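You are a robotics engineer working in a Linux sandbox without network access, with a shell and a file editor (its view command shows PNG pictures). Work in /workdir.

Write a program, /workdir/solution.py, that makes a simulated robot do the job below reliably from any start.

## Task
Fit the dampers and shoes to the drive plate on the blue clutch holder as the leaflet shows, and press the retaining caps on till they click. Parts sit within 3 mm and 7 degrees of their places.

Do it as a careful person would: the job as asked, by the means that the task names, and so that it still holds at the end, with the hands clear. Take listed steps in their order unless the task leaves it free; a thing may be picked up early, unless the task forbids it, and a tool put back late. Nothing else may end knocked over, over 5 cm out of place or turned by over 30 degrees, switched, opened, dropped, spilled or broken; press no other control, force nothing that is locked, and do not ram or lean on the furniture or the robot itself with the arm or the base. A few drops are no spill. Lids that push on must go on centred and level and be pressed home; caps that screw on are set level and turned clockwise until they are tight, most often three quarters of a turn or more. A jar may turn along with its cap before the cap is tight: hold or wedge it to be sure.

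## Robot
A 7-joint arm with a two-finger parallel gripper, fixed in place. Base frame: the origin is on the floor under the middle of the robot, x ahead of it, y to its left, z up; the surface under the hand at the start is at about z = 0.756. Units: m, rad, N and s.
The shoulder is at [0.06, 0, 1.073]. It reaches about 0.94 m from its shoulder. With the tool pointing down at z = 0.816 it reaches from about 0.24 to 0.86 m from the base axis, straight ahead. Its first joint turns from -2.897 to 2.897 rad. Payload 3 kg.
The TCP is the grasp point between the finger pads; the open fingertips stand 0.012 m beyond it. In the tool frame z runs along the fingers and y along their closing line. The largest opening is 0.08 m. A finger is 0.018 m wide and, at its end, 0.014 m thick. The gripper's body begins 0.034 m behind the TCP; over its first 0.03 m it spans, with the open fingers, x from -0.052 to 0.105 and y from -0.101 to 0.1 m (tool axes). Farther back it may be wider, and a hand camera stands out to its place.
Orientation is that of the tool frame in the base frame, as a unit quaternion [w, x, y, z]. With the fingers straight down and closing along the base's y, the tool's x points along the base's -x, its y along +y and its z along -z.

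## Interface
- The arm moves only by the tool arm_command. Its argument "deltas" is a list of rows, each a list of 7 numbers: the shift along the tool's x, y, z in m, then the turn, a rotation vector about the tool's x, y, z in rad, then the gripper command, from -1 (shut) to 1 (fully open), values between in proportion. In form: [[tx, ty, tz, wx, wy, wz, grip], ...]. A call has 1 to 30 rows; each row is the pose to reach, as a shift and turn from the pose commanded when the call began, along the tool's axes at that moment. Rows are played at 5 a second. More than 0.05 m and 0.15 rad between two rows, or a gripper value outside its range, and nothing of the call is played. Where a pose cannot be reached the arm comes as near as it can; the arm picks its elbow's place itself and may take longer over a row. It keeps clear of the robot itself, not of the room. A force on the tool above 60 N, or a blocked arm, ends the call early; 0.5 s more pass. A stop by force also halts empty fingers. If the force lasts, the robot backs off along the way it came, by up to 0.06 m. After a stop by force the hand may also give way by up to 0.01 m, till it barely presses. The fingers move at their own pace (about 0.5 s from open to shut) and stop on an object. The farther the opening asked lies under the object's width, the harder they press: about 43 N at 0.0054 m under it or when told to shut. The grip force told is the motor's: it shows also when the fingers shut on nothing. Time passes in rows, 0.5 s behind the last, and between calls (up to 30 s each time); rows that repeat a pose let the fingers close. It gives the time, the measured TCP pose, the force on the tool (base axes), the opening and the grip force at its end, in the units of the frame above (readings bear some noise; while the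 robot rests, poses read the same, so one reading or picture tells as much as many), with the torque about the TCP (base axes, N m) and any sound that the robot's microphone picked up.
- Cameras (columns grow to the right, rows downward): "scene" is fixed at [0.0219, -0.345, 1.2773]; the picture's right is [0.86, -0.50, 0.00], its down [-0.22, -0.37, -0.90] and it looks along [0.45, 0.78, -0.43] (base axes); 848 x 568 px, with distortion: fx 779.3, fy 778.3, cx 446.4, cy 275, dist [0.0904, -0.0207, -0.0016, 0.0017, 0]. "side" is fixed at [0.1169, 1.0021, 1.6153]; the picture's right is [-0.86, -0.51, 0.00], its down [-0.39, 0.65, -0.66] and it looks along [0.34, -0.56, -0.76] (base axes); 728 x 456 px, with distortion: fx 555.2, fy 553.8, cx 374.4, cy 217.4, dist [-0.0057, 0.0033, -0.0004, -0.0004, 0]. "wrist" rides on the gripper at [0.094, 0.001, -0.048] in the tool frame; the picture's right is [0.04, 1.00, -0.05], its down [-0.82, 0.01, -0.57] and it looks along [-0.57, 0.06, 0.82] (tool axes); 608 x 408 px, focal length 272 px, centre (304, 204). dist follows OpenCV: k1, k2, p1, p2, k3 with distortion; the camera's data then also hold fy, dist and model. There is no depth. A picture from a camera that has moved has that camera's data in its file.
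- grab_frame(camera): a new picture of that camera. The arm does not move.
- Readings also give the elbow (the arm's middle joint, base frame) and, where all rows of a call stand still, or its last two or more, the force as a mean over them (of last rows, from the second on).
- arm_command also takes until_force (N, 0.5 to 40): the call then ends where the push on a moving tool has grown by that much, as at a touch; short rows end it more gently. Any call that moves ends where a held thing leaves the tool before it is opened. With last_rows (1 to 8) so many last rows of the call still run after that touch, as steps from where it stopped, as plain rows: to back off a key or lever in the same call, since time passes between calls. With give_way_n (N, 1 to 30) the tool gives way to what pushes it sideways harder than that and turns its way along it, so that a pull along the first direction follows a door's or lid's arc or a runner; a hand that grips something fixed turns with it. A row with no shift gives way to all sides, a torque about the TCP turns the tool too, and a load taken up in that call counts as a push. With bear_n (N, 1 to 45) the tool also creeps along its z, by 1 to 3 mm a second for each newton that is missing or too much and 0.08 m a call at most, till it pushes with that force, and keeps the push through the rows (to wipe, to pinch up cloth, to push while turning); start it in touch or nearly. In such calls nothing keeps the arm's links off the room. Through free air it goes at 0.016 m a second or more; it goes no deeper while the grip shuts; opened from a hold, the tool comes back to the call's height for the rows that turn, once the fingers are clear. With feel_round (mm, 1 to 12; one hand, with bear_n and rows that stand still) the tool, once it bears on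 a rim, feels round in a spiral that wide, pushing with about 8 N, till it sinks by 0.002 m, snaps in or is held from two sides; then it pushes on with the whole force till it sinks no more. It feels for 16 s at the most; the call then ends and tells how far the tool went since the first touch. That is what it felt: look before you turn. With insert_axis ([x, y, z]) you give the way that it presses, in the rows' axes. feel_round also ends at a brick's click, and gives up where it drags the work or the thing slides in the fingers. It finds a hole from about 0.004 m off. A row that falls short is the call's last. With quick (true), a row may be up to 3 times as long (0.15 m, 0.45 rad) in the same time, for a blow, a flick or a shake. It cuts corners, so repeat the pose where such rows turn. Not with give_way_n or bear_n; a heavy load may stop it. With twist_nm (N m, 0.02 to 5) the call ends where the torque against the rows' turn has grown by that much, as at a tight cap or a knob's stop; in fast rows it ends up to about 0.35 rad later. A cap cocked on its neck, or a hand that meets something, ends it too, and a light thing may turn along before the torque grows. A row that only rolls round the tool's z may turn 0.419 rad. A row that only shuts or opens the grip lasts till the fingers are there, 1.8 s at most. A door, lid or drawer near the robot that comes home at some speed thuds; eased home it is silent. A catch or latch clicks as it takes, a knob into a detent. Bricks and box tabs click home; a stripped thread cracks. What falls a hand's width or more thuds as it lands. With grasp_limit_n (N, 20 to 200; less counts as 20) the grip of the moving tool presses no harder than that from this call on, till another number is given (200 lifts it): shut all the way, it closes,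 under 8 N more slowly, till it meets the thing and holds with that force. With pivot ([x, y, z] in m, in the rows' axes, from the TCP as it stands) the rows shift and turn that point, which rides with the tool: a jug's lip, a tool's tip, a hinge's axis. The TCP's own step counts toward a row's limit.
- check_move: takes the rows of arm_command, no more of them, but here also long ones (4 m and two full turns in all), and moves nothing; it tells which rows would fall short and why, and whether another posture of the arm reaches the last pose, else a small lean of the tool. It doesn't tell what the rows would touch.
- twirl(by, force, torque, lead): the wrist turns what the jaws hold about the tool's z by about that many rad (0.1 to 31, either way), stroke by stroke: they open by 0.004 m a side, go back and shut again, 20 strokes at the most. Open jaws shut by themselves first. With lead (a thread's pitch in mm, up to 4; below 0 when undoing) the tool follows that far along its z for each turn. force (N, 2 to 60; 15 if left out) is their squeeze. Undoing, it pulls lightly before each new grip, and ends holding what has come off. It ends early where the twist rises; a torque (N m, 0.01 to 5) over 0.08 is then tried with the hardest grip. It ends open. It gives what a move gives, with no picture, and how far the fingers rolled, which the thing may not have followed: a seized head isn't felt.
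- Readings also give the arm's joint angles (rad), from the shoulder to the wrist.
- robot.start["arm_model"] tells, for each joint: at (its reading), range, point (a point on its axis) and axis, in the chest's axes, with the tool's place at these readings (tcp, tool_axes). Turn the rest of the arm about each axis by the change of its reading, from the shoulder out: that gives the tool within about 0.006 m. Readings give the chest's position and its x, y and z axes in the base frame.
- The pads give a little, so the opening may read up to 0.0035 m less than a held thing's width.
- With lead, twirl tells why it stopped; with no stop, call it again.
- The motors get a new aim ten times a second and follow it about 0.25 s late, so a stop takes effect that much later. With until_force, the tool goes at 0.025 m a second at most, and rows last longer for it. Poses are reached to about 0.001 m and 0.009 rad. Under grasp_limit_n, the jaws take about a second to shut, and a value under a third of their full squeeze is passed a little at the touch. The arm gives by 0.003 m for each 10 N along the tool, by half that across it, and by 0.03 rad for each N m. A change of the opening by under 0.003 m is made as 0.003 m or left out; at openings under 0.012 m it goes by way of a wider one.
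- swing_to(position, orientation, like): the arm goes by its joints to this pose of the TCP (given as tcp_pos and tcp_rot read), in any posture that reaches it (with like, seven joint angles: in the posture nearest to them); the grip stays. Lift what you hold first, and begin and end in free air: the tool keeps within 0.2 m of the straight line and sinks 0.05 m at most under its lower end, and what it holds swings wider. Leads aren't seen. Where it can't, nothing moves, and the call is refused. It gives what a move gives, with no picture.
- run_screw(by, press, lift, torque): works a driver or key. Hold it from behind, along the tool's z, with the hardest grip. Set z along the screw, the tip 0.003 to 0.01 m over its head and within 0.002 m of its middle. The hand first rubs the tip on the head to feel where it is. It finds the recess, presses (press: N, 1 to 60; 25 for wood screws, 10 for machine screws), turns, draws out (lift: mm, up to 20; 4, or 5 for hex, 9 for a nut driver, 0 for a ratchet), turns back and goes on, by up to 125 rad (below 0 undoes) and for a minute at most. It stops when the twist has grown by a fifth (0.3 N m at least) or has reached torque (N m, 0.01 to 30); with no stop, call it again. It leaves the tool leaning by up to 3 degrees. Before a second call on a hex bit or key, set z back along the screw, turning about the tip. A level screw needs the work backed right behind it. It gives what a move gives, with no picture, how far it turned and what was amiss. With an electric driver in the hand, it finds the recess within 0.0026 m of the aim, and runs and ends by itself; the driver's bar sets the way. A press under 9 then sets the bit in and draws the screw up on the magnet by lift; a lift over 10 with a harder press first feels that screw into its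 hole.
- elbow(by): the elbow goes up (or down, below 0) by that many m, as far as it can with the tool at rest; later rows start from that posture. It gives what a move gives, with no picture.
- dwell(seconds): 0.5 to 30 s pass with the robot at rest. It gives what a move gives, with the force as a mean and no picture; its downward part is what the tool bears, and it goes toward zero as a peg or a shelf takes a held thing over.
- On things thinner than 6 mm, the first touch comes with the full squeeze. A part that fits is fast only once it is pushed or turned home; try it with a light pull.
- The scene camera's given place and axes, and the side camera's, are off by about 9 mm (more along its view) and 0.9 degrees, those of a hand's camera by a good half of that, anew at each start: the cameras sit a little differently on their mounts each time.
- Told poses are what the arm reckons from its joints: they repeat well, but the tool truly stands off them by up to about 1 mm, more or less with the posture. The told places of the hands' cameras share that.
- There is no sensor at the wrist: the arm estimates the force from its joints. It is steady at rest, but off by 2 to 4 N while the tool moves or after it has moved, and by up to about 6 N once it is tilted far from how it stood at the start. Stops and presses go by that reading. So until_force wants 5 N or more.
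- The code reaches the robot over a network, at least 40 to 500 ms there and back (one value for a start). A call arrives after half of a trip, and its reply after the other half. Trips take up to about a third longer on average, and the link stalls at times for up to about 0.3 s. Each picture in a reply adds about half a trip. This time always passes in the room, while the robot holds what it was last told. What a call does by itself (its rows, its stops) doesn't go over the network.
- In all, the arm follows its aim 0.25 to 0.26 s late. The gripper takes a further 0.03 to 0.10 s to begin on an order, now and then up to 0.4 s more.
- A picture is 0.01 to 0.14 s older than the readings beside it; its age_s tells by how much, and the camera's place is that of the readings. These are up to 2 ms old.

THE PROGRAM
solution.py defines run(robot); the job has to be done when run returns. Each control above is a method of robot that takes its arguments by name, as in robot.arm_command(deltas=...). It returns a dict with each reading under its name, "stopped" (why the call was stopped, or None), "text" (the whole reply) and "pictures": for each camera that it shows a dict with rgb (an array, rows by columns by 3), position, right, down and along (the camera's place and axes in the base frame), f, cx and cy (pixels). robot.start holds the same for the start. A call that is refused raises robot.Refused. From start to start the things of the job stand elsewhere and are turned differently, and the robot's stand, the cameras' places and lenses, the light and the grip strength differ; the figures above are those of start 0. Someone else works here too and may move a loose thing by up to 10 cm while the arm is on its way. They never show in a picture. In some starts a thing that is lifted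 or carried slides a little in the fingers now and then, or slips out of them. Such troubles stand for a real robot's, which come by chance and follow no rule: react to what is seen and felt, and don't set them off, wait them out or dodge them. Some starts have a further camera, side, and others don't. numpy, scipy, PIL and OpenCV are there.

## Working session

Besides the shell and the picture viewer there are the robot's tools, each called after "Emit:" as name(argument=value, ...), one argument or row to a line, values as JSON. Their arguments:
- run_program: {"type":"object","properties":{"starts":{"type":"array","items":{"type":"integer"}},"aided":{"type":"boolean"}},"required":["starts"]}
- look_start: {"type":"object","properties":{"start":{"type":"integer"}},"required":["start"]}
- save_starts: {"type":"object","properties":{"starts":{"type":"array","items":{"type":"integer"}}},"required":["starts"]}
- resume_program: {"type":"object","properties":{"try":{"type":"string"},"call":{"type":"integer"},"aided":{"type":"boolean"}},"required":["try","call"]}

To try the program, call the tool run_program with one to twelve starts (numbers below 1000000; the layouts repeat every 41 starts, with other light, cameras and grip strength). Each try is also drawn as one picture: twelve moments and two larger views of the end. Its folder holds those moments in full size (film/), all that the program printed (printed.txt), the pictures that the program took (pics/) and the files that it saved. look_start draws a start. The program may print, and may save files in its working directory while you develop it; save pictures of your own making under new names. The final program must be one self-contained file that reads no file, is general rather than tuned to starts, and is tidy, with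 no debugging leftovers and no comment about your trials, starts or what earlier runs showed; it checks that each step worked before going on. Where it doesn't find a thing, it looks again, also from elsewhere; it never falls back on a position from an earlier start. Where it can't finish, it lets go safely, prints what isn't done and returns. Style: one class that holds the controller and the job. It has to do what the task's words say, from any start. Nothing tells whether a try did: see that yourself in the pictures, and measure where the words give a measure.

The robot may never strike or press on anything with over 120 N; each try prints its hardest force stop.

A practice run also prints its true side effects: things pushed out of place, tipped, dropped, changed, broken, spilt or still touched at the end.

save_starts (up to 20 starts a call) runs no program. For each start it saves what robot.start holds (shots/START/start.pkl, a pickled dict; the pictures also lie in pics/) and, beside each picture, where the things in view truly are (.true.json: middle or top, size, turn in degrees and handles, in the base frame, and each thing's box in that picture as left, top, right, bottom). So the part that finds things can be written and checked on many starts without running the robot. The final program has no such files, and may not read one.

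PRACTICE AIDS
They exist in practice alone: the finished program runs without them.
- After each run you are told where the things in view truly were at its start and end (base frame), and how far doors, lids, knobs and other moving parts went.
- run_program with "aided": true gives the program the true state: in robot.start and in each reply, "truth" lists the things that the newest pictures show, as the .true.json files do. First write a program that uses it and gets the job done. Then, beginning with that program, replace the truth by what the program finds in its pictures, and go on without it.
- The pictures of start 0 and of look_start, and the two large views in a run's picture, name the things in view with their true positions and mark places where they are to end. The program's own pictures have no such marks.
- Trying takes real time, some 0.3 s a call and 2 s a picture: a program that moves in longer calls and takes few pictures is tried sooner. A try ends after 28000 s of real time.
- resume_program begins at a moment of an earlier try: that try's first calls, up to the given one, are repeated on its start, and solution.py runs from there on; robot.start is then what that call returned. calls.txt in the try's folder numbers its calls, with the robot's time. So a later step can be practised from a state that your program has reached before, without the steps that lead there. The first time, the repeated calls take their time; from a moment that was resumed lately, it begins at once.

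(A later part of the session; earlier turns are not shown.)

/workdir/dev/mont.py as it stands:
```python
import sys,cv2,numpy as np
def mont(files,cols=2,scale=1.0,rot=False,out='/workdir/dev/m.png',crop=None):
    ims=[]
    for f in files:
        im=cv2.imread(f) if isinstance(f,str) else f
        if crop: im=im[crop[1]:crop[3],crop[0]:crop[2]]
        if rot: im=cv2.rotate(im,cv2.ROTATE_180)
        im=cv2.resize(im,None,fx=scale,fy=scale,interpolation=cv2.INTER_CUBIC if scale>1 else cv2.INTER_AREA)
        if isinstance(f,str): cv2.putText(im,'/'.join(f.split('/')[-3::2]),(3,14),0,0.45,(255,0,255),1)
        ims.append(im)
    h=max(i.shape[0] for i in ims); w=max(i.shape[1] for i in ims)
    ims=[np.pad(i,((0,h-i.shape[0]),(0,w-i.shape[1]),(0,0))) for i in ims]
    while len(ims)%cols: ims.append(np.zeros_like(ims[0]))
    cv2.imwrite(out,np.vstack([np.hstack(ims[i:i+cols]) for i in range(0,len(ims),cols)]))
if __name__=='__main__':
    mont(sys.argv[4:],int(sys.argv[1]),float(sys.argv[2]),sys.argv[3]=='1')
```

View /workdir/dev/m1.png

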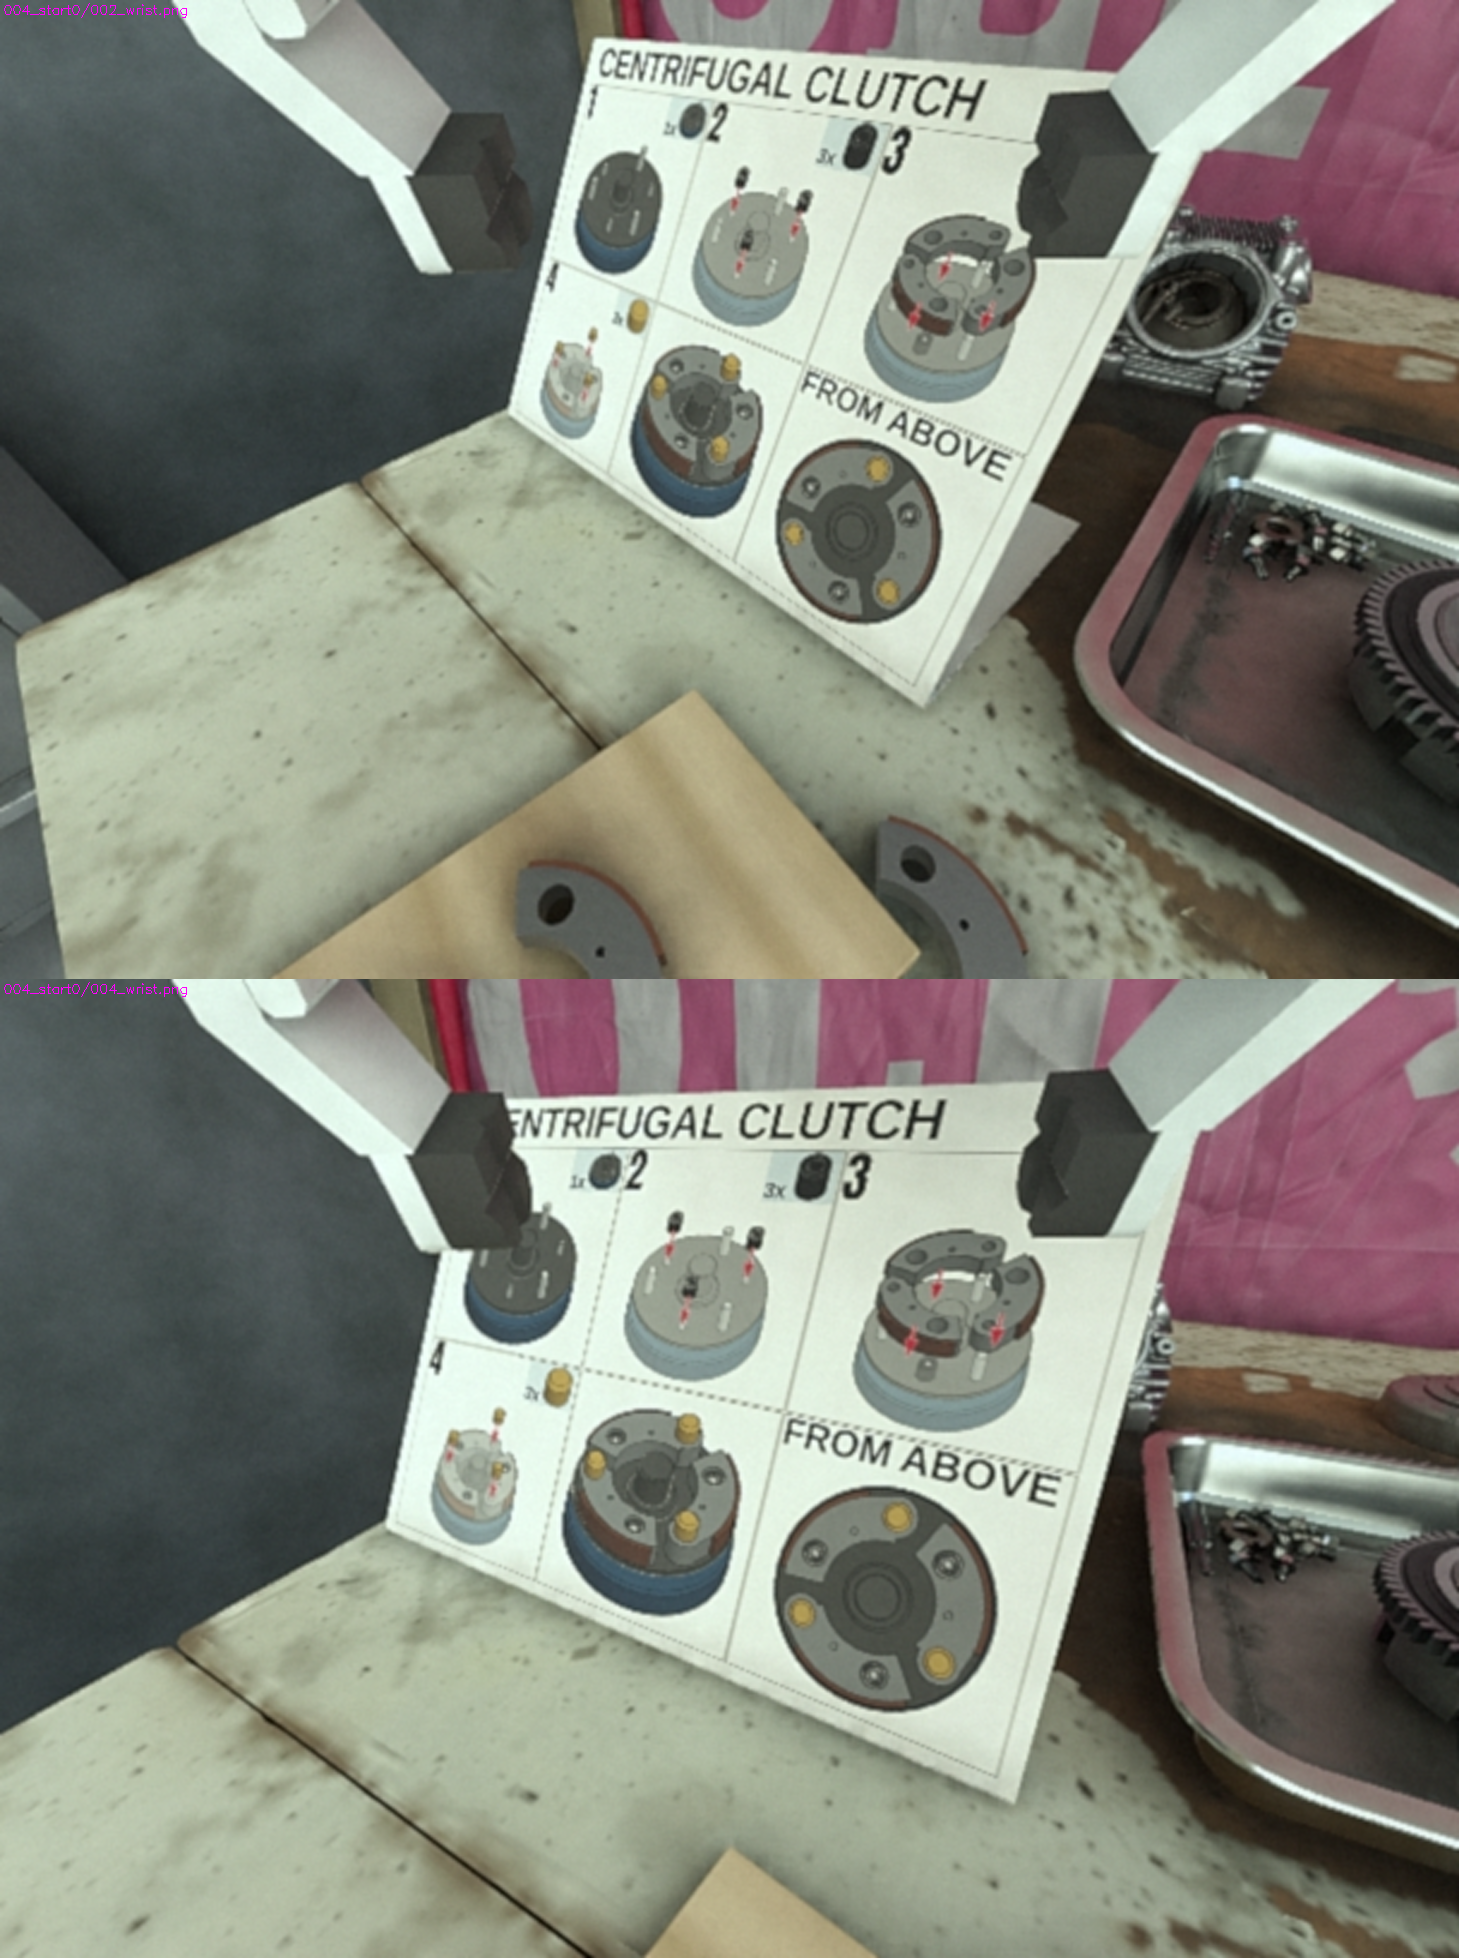

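View /workdir/dev/m.png

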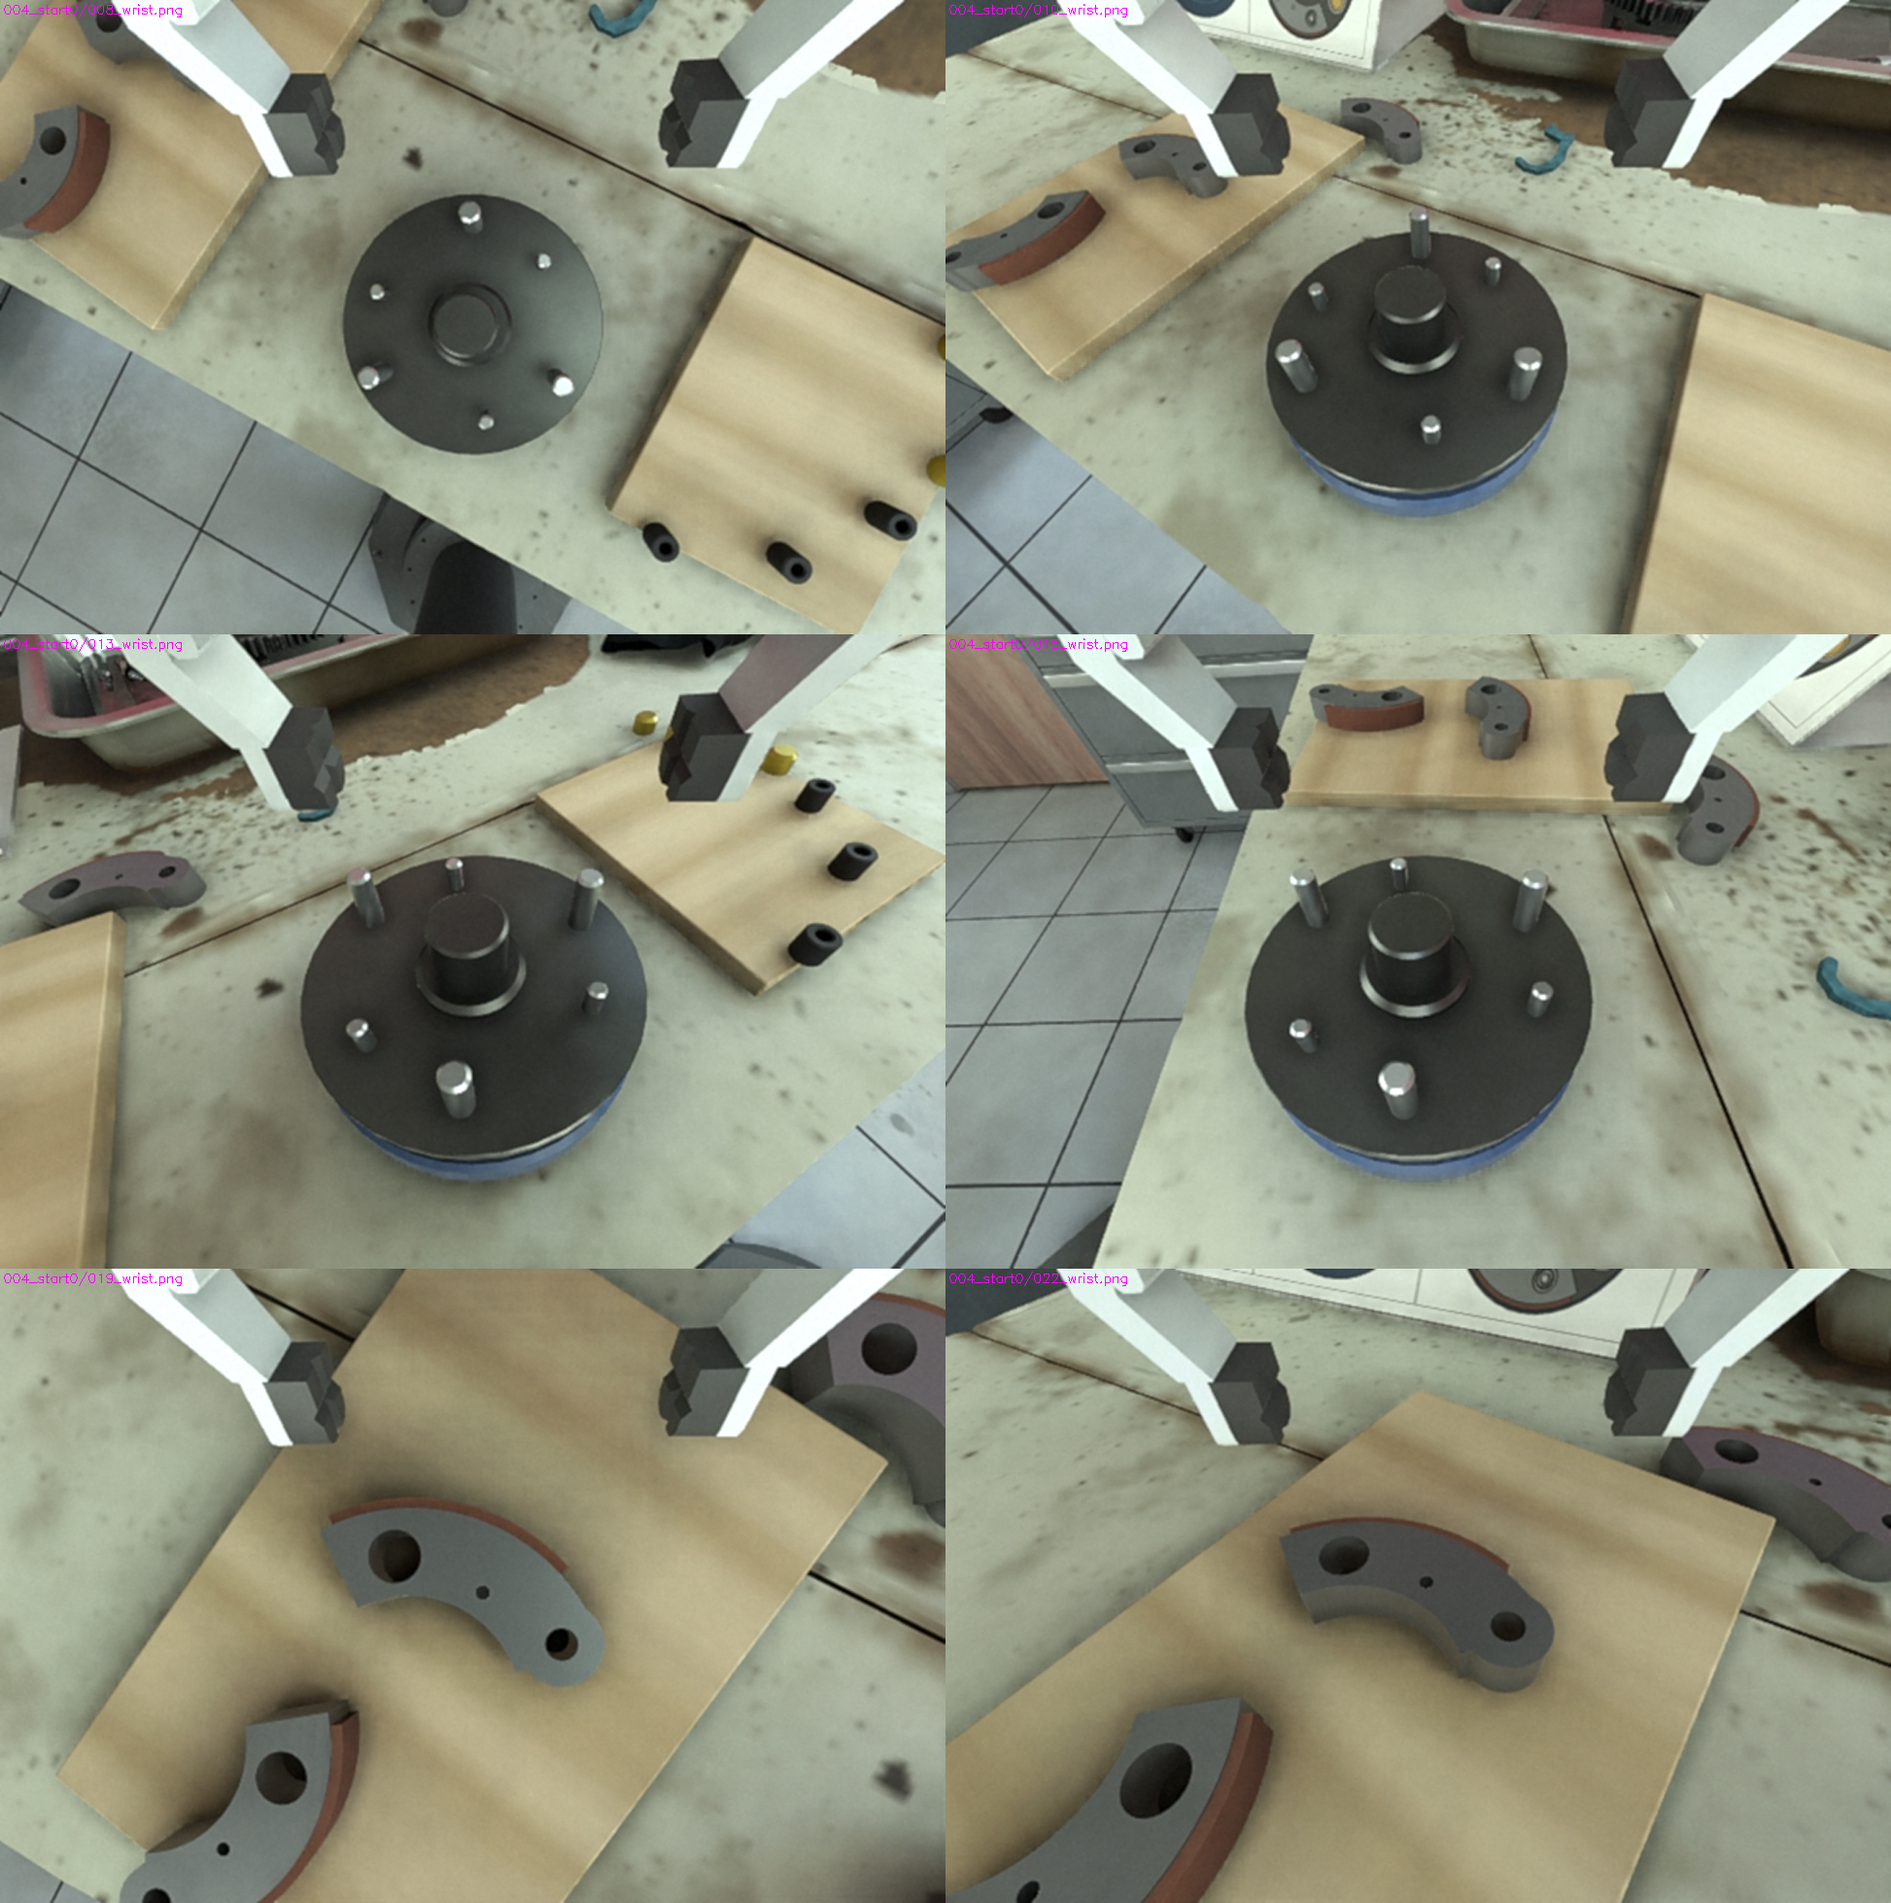

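```bash
cd /workdir; python3 -c "
import cv2,numpy as np,sys
sys.path.insert(0,'dev')
from mont import mont
a=cv2.imread('runs/004_start0/pics/026_wrist.png'); b=cv2.imread('runs/004_start0/pics/028_wrist.png'); c=cv2.imread('runs/004_start0/pics/008_wrist.png')
g=lambda x:(255*(x/255.)**0.6).astype(np.uint8)
mont([g(c[280:380,90:210]),g(c[280:380,370:490]),a[160:260,230:350],b[140:240,250:370]],2,5,True)
"
```

```text
(no output)
```

View /workdir/dev/m.png

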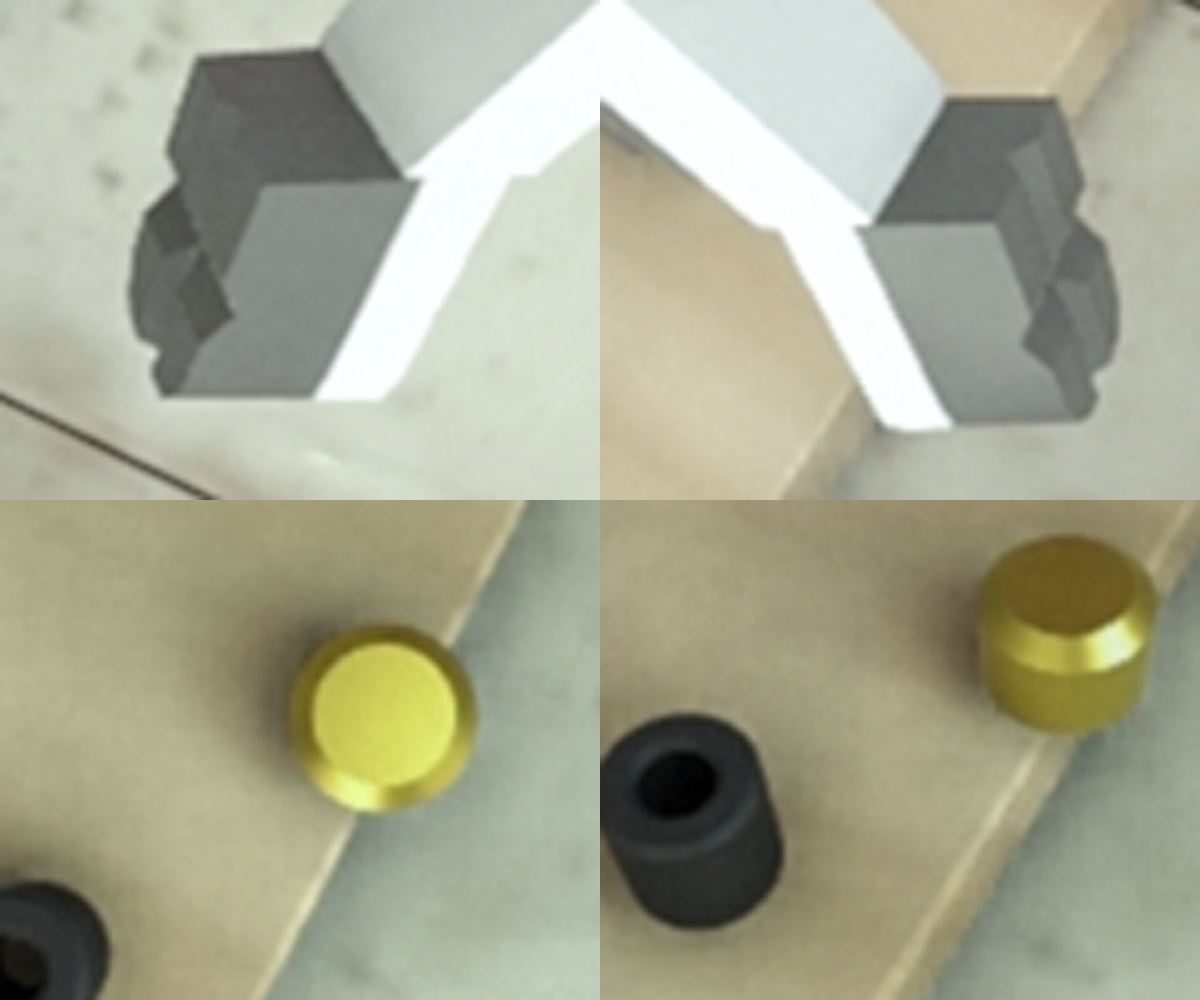

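```bash
cd /workdir; cat > dev/base.py <<'E'
import numpy as np, cv2, pickle
from scipy.spatial.transform import Rotation as Rot
np.set_printoptions(precision=4,suppress=True,linewidth=200)
def q2R(q): return Rot.from_quat([q[1],q[2],q[3],q[0]]).as_matrix()
def R2q(R):
    x,y,z,w=Rot.from_matrix(R).as_quat(); return [w,x,y,z]
def down(yaw, pitch=0.0, roll=0.0):
    return Rot.from_euler('z',yaw,degrees=True).as_matrix()@np.diag([-1.,1,-1])@Rot.from_euler('YX',[pitch,roll],degrees=True).as_matrix()
class B:
    def __init__(s,robot):
        s.r=robot; s.take(robot.start); s.g=1.0
        w=robot.start['pictures'].get('wrist')
        if w is None:
            s.take(robot.grab_frame(camera='wrist')); w=s.last['pictures']['wrist']
        s.cp=s.R.T@(np.array(w['position'])-s.p); s.cR=s.R.T@np.array([w['right'],w['down'],w['along']]).T
        s.log=[]
    def take(s,r):
        s.last=r; s.p=np.array(r['tcp_pos'],float); s.R=q2R(r['tcp_rot']); return r
    def move(s,p,R=None,g=None,step=0.04,rstep=0.13,hold=0,**kw):
        R=s.R if R is None else R
        if g is not None: s.g=g
        p=np.array(p,float)
        while True:
            d=s.R.T@(p-s.p); w=Rot.from_matrix(s.R.T@R).as_rotvec()
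            n=max(1,int(np.ceil(max(np.linalg.norm(d)/step,np.linalg.norm(w)/rstep))))
            m=min(n,30-hold)
            rows=[list(d*k/n)+list(w*k/n)+[s.g] for k in range(1,m+1)]
            rows+= [rows[-1]]*hold
            s.take(s.r.arm_command(deltas=[[float(v) for v in r] for r in rows],**kw))
            if s.last['stopped'] or m==n: break
        s.err=(s.p-p)*1000; s.rerr=Rot.from_matrix(s.R@R.T).as_rotvec()*1000
        return s.last
    def grip(s,w,n=1,**kw):
        s.g=w/0.04-1
        return s.take(s.r.arm_command(deltas=[[0,0,0,0,0,0,s.g]]*n,**kw))
    def view(s,target,dist,R):
        c=np.array(target)-R@s.cR[:,2]*dist
        return c-R@s.cp
    def snap(s,name,cam='wrist'):
        r=s.take(s.r.grab_frame(camera=cam))
        s.log.append((name,r))
        return r
    def say(s,t=''):
        r=s.last
        skip=('time_s','tcp_','contact_f','wrist_t','opening','grip_f','joint','elbow','chest')
        print(t,r['time_s'],s.p,'F',r['contact_force'],'T',r['wrist_torque'],'o',r['opening'],r['grip_force'],'|',r['stopped'],'|',[l for l in r['text'].split('\n') if not l.startswith(skip)])
    def save(s): pickle.dump(s.log,open('log.pkl','wb'))
E
cat dev/base.py > solution.py; cat >> solution.py <<'E'
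def run(robot):
    b=B(robot)
    H=[0.424,0.302,0.80]
    b.move([0.42,0.3,0.95],down(40))
    for yaw,pitch,dist in [(40,30,0.2),(40,30,0.14),(40,0,0.16),(40,-15,0.11),(-50,0,0.12),(-50,20,0.15),(-5,10,0.12),(40,0,0.115),(85,10,0.12),(130,0,0.12),(130,25,0.15),(175,10,0.12),(220,0,0.13)]:
        R=down(yaw,pitch)
        p=b.view(H,dist,R); p[2]=max(p[2],0.845)
        b.move(p,R); b.say('mv'); print(b.err,b.rerr)
        b.snap('H'); b.say('snap')
    R=down(40)
    b.move([0.42,0.3,0.9],down(130))
    p=np.array([0.42,0.3,0.9])
    b.move(p,R); print('e',b.err,b.rerr)
    for i in range(3):
        b.take(robot.dwell(seconds=0.5)); b.say('dwell')
    for i in range(3):
        b.move(p,R); print('e',b.err,b.rerr)
    for d in [[0,0,-0.01],[0,0,-0.01],[0.0005,0,0],[0.0005,0,0],[-0.0005,0,0],[0,0.0003,0],[0,-0.0003,0],[0,0,0.01],[0.01,0,0],[0,0,-0.02]]:
        p=p+d
        b.move(p,R,step=0.004); print(d,'e',b.err,b.rerr); b.say()
    for nm,T in [('S',[0.428,0.512,0.774]),('D',[0.49,0.1,0.773])]:
        b.move([T[0],T[1],0.92],down(40))
        for yaw,pitch,dist in [(40,25,0.11),(-40,10,0.10),(40,-10,0.09),(120,10,0.10),(200,30,0.12)]:
            R=down(yaw-(25 if nm=='D' else 0),pitch)
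            if nm=='S' and yaw==200: R=down(150,30)
            b.move(b.view(T,dist,R),R); b.say()
            b.snap(nm)
        b.move([T[0],T[1],0.92],down(100))
    b.move([0.42,0.15,0.95],down(20))
    for w in [0.06,0.04,0.02,0.0]:
        b.grip(w); b.say('grip'); b.snap('F')
    b.save()
E
```

```text
(no output)
```

Emit:
run_program(
  starts=[0],
)

```text
start 0: the program crashed; ended at 4 s after 3 calls; force stops 0; side effects: none; picture: runs/005_start0/film.png
truly, at the start (base frame, m): clutch holder middle [0.424, 0.302, 0.788], turned -172.0 degrees; rubber damper middle [0.434, 0.124, 0.773], turned 129.0 degrees; clutch shoe middle [0.34, 0.517, 0.774], turned -133.0 degrees; rubber damper middle [0.403, 0.172, 0.773], turned -38.0 degrees; clutch shoe middle [0.428, 0.512, 0.774], turned -25.0 degrees; rubber damper middle [0.477, 0.105, 0.773], turned 145.0 degrees; clutch shoe middle [0.548, 0.45, 0.764], turned -46.0 degrees; retaining cap middle [0.511, 0.096, 0.772], turned 33.0 degrees; retaining cap middle [0.557, 0.128, 0.772], turned -115.0 degrees; retaining cap middle [0.592, 0.127, 0.762], turned -138.0 degrees; damper board middle [0.483, 0.151, 0.762], turned -77.0 degrees; broken clip middle [0.603, 0.35, 0.758], turned -93.0 degrees
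truly, at the end (base frame, m): clutch holder middle [0.424, 0.302, 0.788], turned -172.0 degrees; rubber damper middle [0.434, 0.124, 0.773], turned 129.0 degrees; clutch shoe middle [0.34, 0.517, 0.774], turned -133.0 degrees; rubber damper middle [0.403, 0.172, 0.773], turned -38.0 degrees; clutch shoe middle [0.428, 0.512, 0.774], turned -25.0 degrees; rubber damper middle [0.477, 0.105, 0.773], turned 145.0 degrees; clutch shoe middle [0.548, 0.45, 0.764], turned -46.0 degrees; retaining cap middle [0.511, 0.096, 0.772], turned 33.0 degrees; retaining cap middle [0.557, 0.128, 0.772], turned -115.0 degrees; retaining cap middle [0.592, 0.127, 0.762], turned -138.0 degrees; broken clip middle [0.603, 0.35, 0.758], turned -93.0 degrees; damper board middle [0.483, 0.151, 0.762], turned -77.0 degrees; shoe board middle [0.416, 0.51, 0.762], turned -84.0 degrees; hand file middle [0.815, 0.245, 0.761], turned -42.0 degrees; snap ring middle [0.828, 0.359, 0.8], turned -29.0 degrees; ring gear middle [0.828, 0.359, 0.79], turned -29.0 degrees
mv 3.5 [0.4627 0.3163 0.9108] F [-0.6, -0.9, 1.4] T [0.17, -0.2, 0.1] o 0.0799 0.1 | None | []
[-0.4196 -1.1111 -0.2629] [-5.2658  1.0299 -6.5804]
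Traceback (most recent call last):
  File "solution.py", line 56, in run
    b.snap('H'); b.say('snap')
    ~~~~~~^^^^^
  File "solution.py", line 40, in snap
    r=s.take(s.r.grab_frame(camera=cam))
  File "solution.py", line 18, in take
    s.last=r; s.p=np.array(r['tcp_pos'],float); s.R=q2R(r['tcp_rot']); return r
                           ~^^^^^^^^^^^
KeyError: 'tcp_pos'
```

```bash
cd /workdir; for f in dev/base.py solution.py; do sed -i "s/        r=s.take(s.r.grab_frame(camera=cam))/        r=s.r.grab_frame(camera=cam); r['before']=s.last; r['after']=s.take(s.r.dwell(seconds=0.5))/; s/s.take(robot.grab_frame(camera='wrist')); w=s.last\['pictures'\]/w=robot.grab_frame(camera='wrist')['pictures']/" $f; done
```

```text
(no output)
```

Emit:
run_program(
  starts=[0],
  aided=true,
)

```text
start 0: the program ran to its end; ended at 132 s after 105 calls; force stops 0; side effects: none; picture: runs/006_start0/film.png
truly, at the start (base frame, m): clutch holder middle [0.424, 0.302, 0.788], turned -172.0 degrees; rubber damper middle [0.434, 0.124, 0.773], turned 129.0 degrees; clutch shoe middle [0.34, 0.517, 0.774], turned -133.0 degrees; rubber damper middle [0.403, 0.172, 0.773], turned -38.0 degrees; clutch shoe middle [0.428, 0.512, 0.774], turned -25.0 degrees; rubber damper middle [0.477, 0.105, 0.773], turned 145.0 degrees; clutch shoe middle [0.548, 0.45, 0.764], turned -46.0 degrees; retaining cap middle [0.511, 0.096, 0.772], turned 33.0 degrees; retaining cap middle [0.557, 0.128, 0.772], turned -115.0 degrees; retaining cap middle [0.592, 0.127, 0.762], turned -138.0 degrees; damper board middle [0.483, 0.151, 0.762], turned -77.0 degrees; broken clip middle [0.603, 0.35, 0.758], turned -93.0 degrees
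truly, at the end (base frame, m): clutch holder middle [0.424, 0.302, 0.788], turned -172.0 degrees; rubber damper middle [0.434, 0.124, 0.773], turned 129.0 degrees; clutch shoe middle [0.34, 0.517, 0.774], turned -133.0 degrees; rubber damper middle [0.403, 0.172, 0.773], turned -38.0 degrees; clutch shoe middle [0.428, 0.512, 0.774], turned -25.0 degrees; rubber damper middle [0.477, 0.105, 0.773], turned 145.0 degrees; clutch shoe middle [0.548, 0.45, 0.764], turned -46.0 degrees; retaining cap middle [0.511, 0.096, 0.772], turned 33.0 degrees; retaining cap middle [0.557, 0.128, 0.772], turned -115.0 degrees; retaining cap middle [0.592, 0.127, 0.762], turned -138.0 degrees; damper board middle [0.483, 0.151, 0.762], turned -77.0 degrees; broken clip middle [0.603, 0.35, 0.758], turned -93.0 degrees; shoe board middle [0.416, 0.51, 0.762], turned -84.0 degrees; rag middle [0.768, -0.026, 0.775], its own corners [[0.76, -0.017, 0.766], [0.797, -0.035, 0.757], [0.92, 0.023, 0.758], [0.688, 0.038, 0.762]], 45% lying open; hand file middle [0.815, 0.245, 0.761], turned -42.0 degrees
9 ]
 62.0 [0.4213 0.2992 0.8803] F [-0.2, -0.8, 0.5] T [0.08, -0.03, -0.08] o 0.0799 0.0 | None | []
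[-0.0005, 0, 0] e [-0.1  0.8 -0.1] [-0.6843  1.88    2.316 ]
 62.8 [0.4204 0.3008 0.8799] F [0.3, -1.3, 0.6] T [0.21, -0.05, -0.08] o 0.0799 0.0 | None | []
[0, 0.0003, 0] e [-0.1  0.5 -0.1] [-0.6843  1.88    2.316 ]
 63.7 [0.4204 0.3008 0.8799] F [0.8, -1.1, 0.4] T [0.19, 0.0, -0.1] o 0.0799 0.1 | None | []
[0, -0.0003, 0] e [ 0.4 -1.   0.1] [ 7.6887 -3.5853 -6.569 ]
 64.5 [0.4209 0.299  0.8801] F [0.9, 1.0, -0.1] T [-0.09, 0.17, -0.11] o 0.0799 0.1 | None | []
[0, 0, 0.01] e [-0.8  0.  -0.4] [-0.6843  1.88    2.316 ]
 65.8 [0.4197 0.3    0.8896] F [-0.1, -0.7, -0.4] T [0.11, 0.04, -0.16] o 0.0799 0.1 | None | []
[0.01, 0, 0] e [0.3 0.  0. ] [-3.2485  3.0757  2.316 ]
 67.0 [0.4308 0.3    0.89  ] F [-0.5, 1.7, 0.3] T [-0.23, 0.0, -0.07] o 0.0799 0.0 | None | []
[0, 0, -0.02] e [0.7 0.2 0.2] [-6.8356 -4.617   2.316 ]
 68.9 [0.4312 0.3002 0.8702] F [0.7, 0.0, 0.8] T [-0.01, 0.0, 0.02] o 0.0799 0.1 | None | []
 73.1 [0.4675 0.5351 0.7997] F [0.2, 0.3, 0.5] T [-0.03, -0.07, 0.23] o 0.0799 0.0 | None | []
 78.0 [0.4541 0.4799 0.8014] F [0.7, 0.1, -0.4] T [0.0, -0.02, -0.21] o 0.0799 0.1 | None | []
 82.4 [0.4603 0.5309 0.8061] F [0.9, -0.6, -0.6] T [0.1, 0.04, -0.08] o 0.0799 0.0 | None | []
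 86.8 [0.4135 0.5509 0.8018] F [2.8, 0.3, -0.2] T [-0.04, 0.24, 0.03] o 0.0799 0.0 | None | []
 89.9 [0.3919 0.5428 0.8055] F [2.1, 0.2, -0.3] T [-0.02, 0.32, -0.17] o 0.0799 0.0 | None | []
 98.0 [0.537  0.105  0.7985] F [-0.7, 0.8, -0.1] T [-0.2, -0.08, 0.09] o 0.0799 0.1 | None | []
 102.2 [0.5008 0.0595 0.8012] F [0.5, 0.9, -0.1] T [-0.13, 0.07, 0.0] o 0.0799 0.1 | None | []
 106.6 [0.5279 0.1029 0.8056] F [-0.7, -0.4, -1.2] T [-0.02, -0.06, -0.09] o 0.0799 0.1 | None | []
 111.0 [0.4932 0.1418 0.8007] F [0.3, 0.4, -0.4] T [0.15, -0.02, -0.06] o 0.0799 0.0 | None | []
 115.4 [0.4441 0.1125 0.8045] F [1.4, 0.6, -0.4] T [0.01, 0.33, -0.15] o 0.0799 0.1 | None | []
grip 123.5 [0.42   0.1497 0.9491] F [0.9, -0.5, 0.2] T [0.01, 0.06, 0.0] o 0.0601 0.0 | None | ['mean force: [0.95, -0.52, 0.22]']
grip 126.0 [0.42   0.1497 0.9491] F [0.9, -0.5, 0.2] T [0.01, 0.07, 0.0] o 0.04 0.0 | None | ['mean force: [0.96, -0.51, 0.23]']
grip 128.4 [0.42   0.1497 0.9491] F [0.9, -0.5, 0.2] T [0.02, 0.07, 0.0] o 0.02 0.0 | None | ['mean force: [0.95, -0.51, 0.22]']
grip 130.8 [0.42   0.1497 0.9491] F [1.0, -0.5, 0.1] T [0.02, 0.08, 0.01] o 0.0 33.2 | None | ['mean force: [0.97, -0.54, 0.2]']
```

```bash
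cd /workdir; cut -c1-200 runs/006_start0/printed.txt
```

```text
mv 5.0 [0.4624 0.3183 0.9116] F [-1.5, 0.8, 0.7] T [0.05, -0.37, 0.31] o 0.0799 0.1 | None | []
[-0.7196  0.8889  0.5371] [ 2.2948  0.2227 -3.3997]
snap 6.3 [0.4625 0.3182 0.9116] F [-1.5, 0.8, 0.7] T [0.05, -0.38, 0.3] o 0.0799 0.0 | None | ['mean force: [-1.55, 0.79, 0.69]']
mv 7.4 [0.4648 0.3235 0.851 ] F [0.2, 2.0, 0.7] T [-0.06, -0.02, 0.32] o 0.0799 0.1 | None | []
[ 0.1632 -0.056  -0.3972] [-3.1445  2.3548 -4.5951]
snap 8.8 [0.4646 0.3233 0.8514] F [0.0, 1.8, 0.7] T [-0.05, -0.03, 0.3] o 0.0799 0.1 | None | ['mean force: [0.07, 1.82, 0.63]']
mv 10.4 [0.4326 0.2942 0.884 ] F [1.2, -0.2, 0.0] T [0.03, 0.2, -0.17] o 0.0799 0.0 | None | []
[ 0.2149 -0.6696  0.624 ] [3.0746 3.2474 4.1946]
snap 11.8 [0.4326 0.2946 0.8836] F [1.2, -0.1, -0.1] T [0.02, 0.22, -0.17] o 0.0799 0.0 | None | ['mean force: [1.24, -0.05, -0.11]']
mv 13.0 [0.4436 0.3083 0.8489] F [0.9, -0.2, 0.4] T [-0.07, 0.13, -0.06] o 0.0799 0.0 | None | []
[0.5523 0.4236 0.0348] [-5.6048 -7.17    2.8909]
snap 14.4 [0.4435 0.308  0.8488] F [0.9, -0.2, 0.4] T [-0.06, 0.13, -0.06] o 0.0799 0.1 | None | ['mean force: [0.82, -0.2, 0.47]']
mv 17.6 [0.4325 0.2782 0.8507] F [0.1, 0.1, -0.9] T [-0.08, 0.01, -0.03] o 0.0799 0.0 | None | []
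[-0.9568  0.4823  0.068 ] [-1.9342  5.3141 -2.7639]
snap 19.0 [0.4327 0.278  0.851 ] F [0.2, -0.2, -1.2] T [-0.07, 0.02, -0.09] o 0.0799 0.1 | None | ['mean force: [0.17, -0.19, -1.1]']
mv 20.4 [0.4377 0.2701 0.8682] F [-1.3, -0.8, 0.2] T [-0.07, -0.28, -0.32] o 0.0799 0.1 | None | []
[ 0.446  -0.1895  0.1268] [11.0379  0.3715  3.2388]
snap 21.8 [0.4377 0.27   0.868 ] F [-1.3, -0.7, 0.2] T [-0.09, -0.28, -0.32] o 0.0799 0.0 | None | ['mean force: [-1.28, -0.76, 0.21]']
mv 23.8 [0.4564 0.2907 0.8452] F [-2.0, -1.3, -0.6] T [-0.01, -0.22, -0.08] o 0.0799 0.0 | None | []
[ 0.1577 -0.0832 -0.3771] [-8.1901  0.2554 -6.4201]
snap 25.2 [0.4562 0.2911 0.8453] F [-1.8, -0.9, -0.6] T [-0.01, -0.22, -0.09] o 0.0799 0.2 | None | ['mean force: [-1.77, -0.88, -0.67]']
mv 27.4 [0.4502 0.313  0.8467] F [-0.3, 0.1, -0.3] T [0.03, -0.04, -0.07] o 0.0799 0.1 | None | []
[-0.0694 -0.5302  0.161 ] [ 4.4416 -0.5112 -0.248 ]
snap 28.7 [0.4502 0.3129 0.8467] F [-0.3, 0.1, -0.3] T [0.03, -0.04, -0.07] o 0.0799 0.1 | None | ['mean force: [-0.32, 0.1, -0.2]']
mv 30.8 [0.4355 0.3341 0.845 ] F [1.0, -0.3, -1.8] T [-0.1, 0.07, -0.1] o 0.0799 0.1 | None | []
[ 0.2832 -0.1423 -0.5771] [1.846  4.0443 4.5604]
snap 32.1 [0.4354 0.3342 0.8455] F [1.3, 0.2, -1.9] T [-0.13, 0.09, -0.14] o 0.0799 0.1 | None | ['mean force: [1.28, 0.24, -1.91]']
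mv 34.2 [0.4139 0.3266 0.8508] F [1.1, -0.5, -1.7] T [0.15, 0.04, -0.17] o 0.0799 0.1 | None | []
[-0.6432  0.3177  0.168 ] [-0.7228 -6.2808  1.7051]
snap 35.5 [0.414  0.3266 0.8508] F [1.0, -0.6, -1.6] T [0.15, 0.03, -0.16] o 0.0799 0.0 | None | ['mean force: [0.98, -0.58, -1.55]']
mv 37.1 [0.4072 0.3378 0.8652] F [1.0, 1.1, -1.0] T [-0.09, 0.05, -0.2] o 0.0799 0.1 | None | []
[ 0.1874 -0.3598  0.2455] [1.7706 2.2353 2.0041]
snap 38.5 [0.4071 0.3377 0.8649] F [1.0, 1.1, -0.9] T [-0.08, 0.04, -0.2] o 0.0799 0.0 | None | ['mean force: [0.98, 1.12, -0.96]']
mv 40.6 [0.3924 0.3131 0.8455] F [-0.5, 0.4, 0.4] T [-0.05, 0.09, -0.03] o 0.0799 0.1 | None | []
[ 0.6423 -0.1168 -0.0771] [-2.8957 -1.7662  4.6617]
snap 41.9 [0.3923 0.3131 0.8454] F [-0.9, 0.4, 0.3] T [-0.04, 0.05, -0.03] o 0.0799 0.0 | None | ['mean force: [-0.86, 0.41, 0.28]']
mv 44.0 [0.4036 0.2976 0.8593] F [1.0, -0.5, 0.4] T [0.02, 0.11, -0.18] o 0.0799 0.1 | None | []
[-0.092  0.91   0.482] [ 2.5627 -1.195  -0.248 ]
snap 45.4 [0.4037 0.2969 0.8587] F [0.8, -0.4, 0.3] T [-0.03, 0.12, -0.15] o 0.0799 0.1 | None | ['mean force: [0.79, -0.37, 0.3]']
e [0.8 0.5 0. ] [-2.5649  1.196   6.762 ]
dwell 53.0 [0.4209 0.3005 0.8999] F [0.9, 1.1, -1.6] T [-0.18, 0.13, 0.1] o 0.0799 0.0 | None | ['mean force: [0.84, 1.13, -1.6]']
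dwell 54.1 [0.4209 0.3005 0.8999] F [0.9, 1.2, -1.6] T [-0.17, 0.13, 0.11] o 0.0799 0.0 | None | ['mean force: [0.85, 1.13, -1.61]']
dwell 55.3 [0.4209 0.3005 0.9   ] F [0.8, 1.1, -1.6] T [-0.18, 0.13, 0.11] o 0.0799 0.1 | None | ['mean force: [0.86, 1.12, -1.6]']
e [-0.1 -0.4  0. ] [-1.8789 -0.6838 -0.248 ]
e [-0.8  0.2 -0.1] [-1.88   -0.6843  2.316 ]
e [0.9 0.6 0. ] [ 1.0224  8.8838 -6.569 ]
[0, 0, -0.01] e [ 0.  -0.3 -0.3] [ 2.5642 -1.1957  2.316 ]
 59.0 [0.42   0.2997 0.8897] F [0.0, -0.9, 0.8] T [0.1, 0.06, 0.11] o 0.0799 0.0 | None | []
[0, 0, -0.01] e [0.  0.1 0.2] [ 2.5642 -1.1957  2.316 ]
 60.3 [0.42   0.3001 0.8802] F [-0.7, -0.5, 0.8] T [0.1, -0.06, -0.06] o 0.0799 0.1 | None | []
[0.0005, 0, 0] e [-0.4  0.   0.3] [ 2.5642 -1.1957  2.316 ]
 61.1 [0.4201 0.3    0.8803] F [-0.5, -0.5, 0.9] T [0.1, -0.06, -0.06] o 0.0799 0.0 | None | []
[0.0005, 0, 0] e [ 0.3 -0.8  0.3] [-5.637  -2.0517 -6.569 ]
 62.0 [0.4213 0.2992 0.8803] F [-0.2, -0.8, 0.5] T [0.08, -0.03, -0.08] o 0.0799 0.0 | None | []
[-0.0005, 0, 0] e [-0.1  0.8 -0.1] [-0.6843  1.88    2.316 ]
 62.8 [0.4204 0.3008 0.8799] F [0.3, -1.3, 0.6] T [0.21, -0.05, -0.08] o 0.0799 0.0 | None | []
[0, 0.0003, 0] e [-0.1  0.5 -0.1] [-0.6843  1.88    2.316 ]
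 63.7 [0.4204 0.3008 0.8799] F [0.8, -1.1, 0.4] T [0.19, 0.0, -0.1] o 0.0799 0.1 | None | []
[0, -0.0003, 0] e [ 0.4 -1.   0.1] [ 7.6887 -3.5853 -6.569 ]
 64.5 [0.4209 0.299  0.8801] F [0.9, 1.0, -0.1] T [-0.09, 0.17, -0.11] o 0.0799 0.1 | None | []
[0, 0, 0.01] e [-0.8  0.  -0.4] [-0.6843  1.88    2.316 ]
 65.8 [0.4197 0.3    0.8896] F [-0.1, -0.7, -0.4] T [0.11, 0.04, -0.16] o 0.0799 0.1 | None | []
[0.01, 0, 0] e [0.3 0.  0. ] [-3.2485  3.0757  2.316 ]
 67.0 [0.4308 0.3    0.89  ] F [-0.5, 1.7, 0.3] T [-0.23, 0.0, -0.07] o 0.0799 0.0 | None | []
[0, 0, -0.02] e [0.7 0.2 0.2] [-6.8356 -4.617   2.316 ]
 68.9 [0.4312 0.3002 0.8702] F [0.7, 0.0, 0.8] T [-0.01, 0.0, 0.02] o 0.0799 0.1 | None | []
 73.1 [0.4675 0.5351 0.7997] F [0.2, 0.3, 0.5] T [-0.03, -0.07, 0.23] o 0.0799 0.0 | None | []
 78.0 [0.4541 0.4799 0.8014] F [0.7, 0.1, -0.4] T [0.0, -0.02, -0.21] o 0.0799 0.1 | None | []
 82.4 [0.4603 0.5309 0.8061] F [0.9, -0.6, -0.6] T [0.1, 0.04, -0.08] o 0.0799 0.0 | None | []
 86.8 [0.4135 0.5509 0.8018] F [2.8, 0.3, -0.2] T [-0.04, 0.24, 0.03] o 0.0799 0.0 | None | []
 89.9 [0.3919 0.5428 0.8055] F [2.1, 0.2, -0.3] T [-0.02, 0.32, -0.17] o 0.0799 0.0 | None | []
 98.0 [0.537  0.105  0.7985] F [-0.7, 0.8, -0.1] T [-0.2, -0.08, 0.09] o 0.0799 0.1 | None | []
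 102.2 [0.5008 0.0595 0.8012] F [0.5, 0.9, -0.1] T [-0.13, 0.07, 0.0] o 0.0799 0.1 | None | []
 106.6 [0.5279 0.1029 0.8056] F [-0.7, -0.4, -1.2] T [-0.02, -0.06, -0.09] o 0.0799 0.1 | None | []
 111.0 [0.4932 0.1418 0.8007] F [0.3, 0.4, -0.4] T [0.15, -0.02, -0.06] o 0.0799 0.0 | None | []
 115.4 [0.4441 0.1125 0.8045] F [1.4, 0.6, -0.4] T [0.01, 0.33, -0.15] o 0.0799 0.1 | None | []
grip 123.5 [0.42   0.1497 0.9491] F [0.9, -0.5, 0.2] T [0.01, 0.06, 0.0] o 0.0601 0.0 | None | ['mean force: [0.95, -0.52, 0.22]']
grip 126.0 [0.42   0.1497 0.9491] F [0.9, -0.5, 0.2] T [0.01, 0.07, 0.0] o 0.04 0.0 | None | ['mean force: [0.96, -0.51, 0.23]']
grip 128.4 [0.42   0.1497 0.9491] F [0.9, -0.5, 0.2] T [0.02, 0.07, 0.0] o 0.02 0.0 | None | ['mean force: [0.95, -0.51, 0.22]']
grip 130.8 [0.42   0.1497 0.9491] F [1.0, -0.5, 0.1] T [0.02, 0.08, 0.01] o 0.0 33.2 | None | ['mean force: [0.97, -0.54, 0.2]']
```

```bash
cd /workdir; python3 - <<'E'
s=open('dev/base.py').read()
s=s.replace("""        s.log=[]
""","""        s.log=[]; s.ap=s.p.copy(); s.aR=s.R.copy()
""")
s=s.replace("R=s.R if R is None else R","R=s.aR if R is None else R")
s=s.replace("d=s.R.T@(p-s.p); w=Rot.from_matrix(s.R.T@R).as_rotvec()","d=s.aR.T@(p-s.ap); w=Rot.from_matrix(s.aR.T@R).as_rotvec()")
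s=s.replace("""            if s.last['stopped'] or m==n: break
""","""            s.ap=s.ap+s.aR@(d*m/n); s.aR=s.aR@Rot.from_rotvec(w*m/n).as_matrix()
            if s.last['stopped'] or 'out of reach' in s.last['text']:
                s.ap=s.p.copy(); s.aR=s.R.copy(); break
            if m==n: break
""")
s=s.replace("print(t,r['time_s'],s.p,","print(t,r['time_s'],s.p,'e',np.round((s.p-s.ap)*1000,1),np.round(Rot.from_matrix(s.R@s.aR.T).as_rotvec()*1000),")
s=s.replace("'elbow','chest')","'elbow','chest','mean f')")
open('dev/base.py','w').write(s)
E
cat dev/base.py > solution.py; cat >> solution.py <<'E'
def run(robot):
    b=B(robot)
    R=down(40)
    p=np.array([0.53,0.3,0.85])
    b.move(p,R); b.say('mv')
    b.take(robot.dwell(seconds=1)); b.say('dwell')
    for d in [[0,0,-0.01],[0,0,-0.01],[0.0005,0,0],[0.0005,0,0],[-0.0005,0,0],[0,0.0003,0],[0,-0.0003,0],[0,0,0.01],[0.01,0,0],[0,0,-0.02],[0,0.01,0],[0,0,-0.002],[0,0,-0.002]]:
        p=p+d
        b.move(p,R,step=0.004); b.say(d)
        b.move(p,R,hold=4); b.say('   hold')
    b.grip(0.02)
    b.move([p[0],p[1],0.78]); b.say('low')
    b.move([p[0],p[1],0.76],step=0.001,until_force=5); b.say('touch')
    b.take(robot.dwell(seconds=1)); b.say('dwell')
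    b.move(b.ap-[0,0,0.003]); b.say('press')
    b.take(robot.dwell(seconds=2)); b.say('dwell')
    b.move(b.ap-[0,0,0.003]); b.say('press')
    b.move(b.ap+[0,0,0.016]); b.say('up')
    b.move(b.ap,hold=4); b.say('hold')
    for yaw,pitch,roll in [(70,-15,0),(70,-25,0),(70,40,0),(70,50,0),(70,60,0),(150,0,15),(150,0,25)]:
        b.move([0.28,0.66,0.86],down(yaw,0,0))
        if pitch>0:
            b.move([0.22,0.64,0.86],down(yaw+90,0,0));b.move([0.22,0.64,0.86],down(yaw+150,0,0)); yaw+=150
        b.move([0.28,0.66,0.83],down(yaw,pitch,roll))
        b.move([0.28,0.66,0.755],step=0.002,until_force=6); b.say(f'touch {pitch} {roll}')
        b.snap('x','side')
        b.move([0.28,0.66,0.86])
        if pitch>0: b.move([0.22,0.64,0.86],down(yaw-60,0,0))
E
```

```text
(no output)
```

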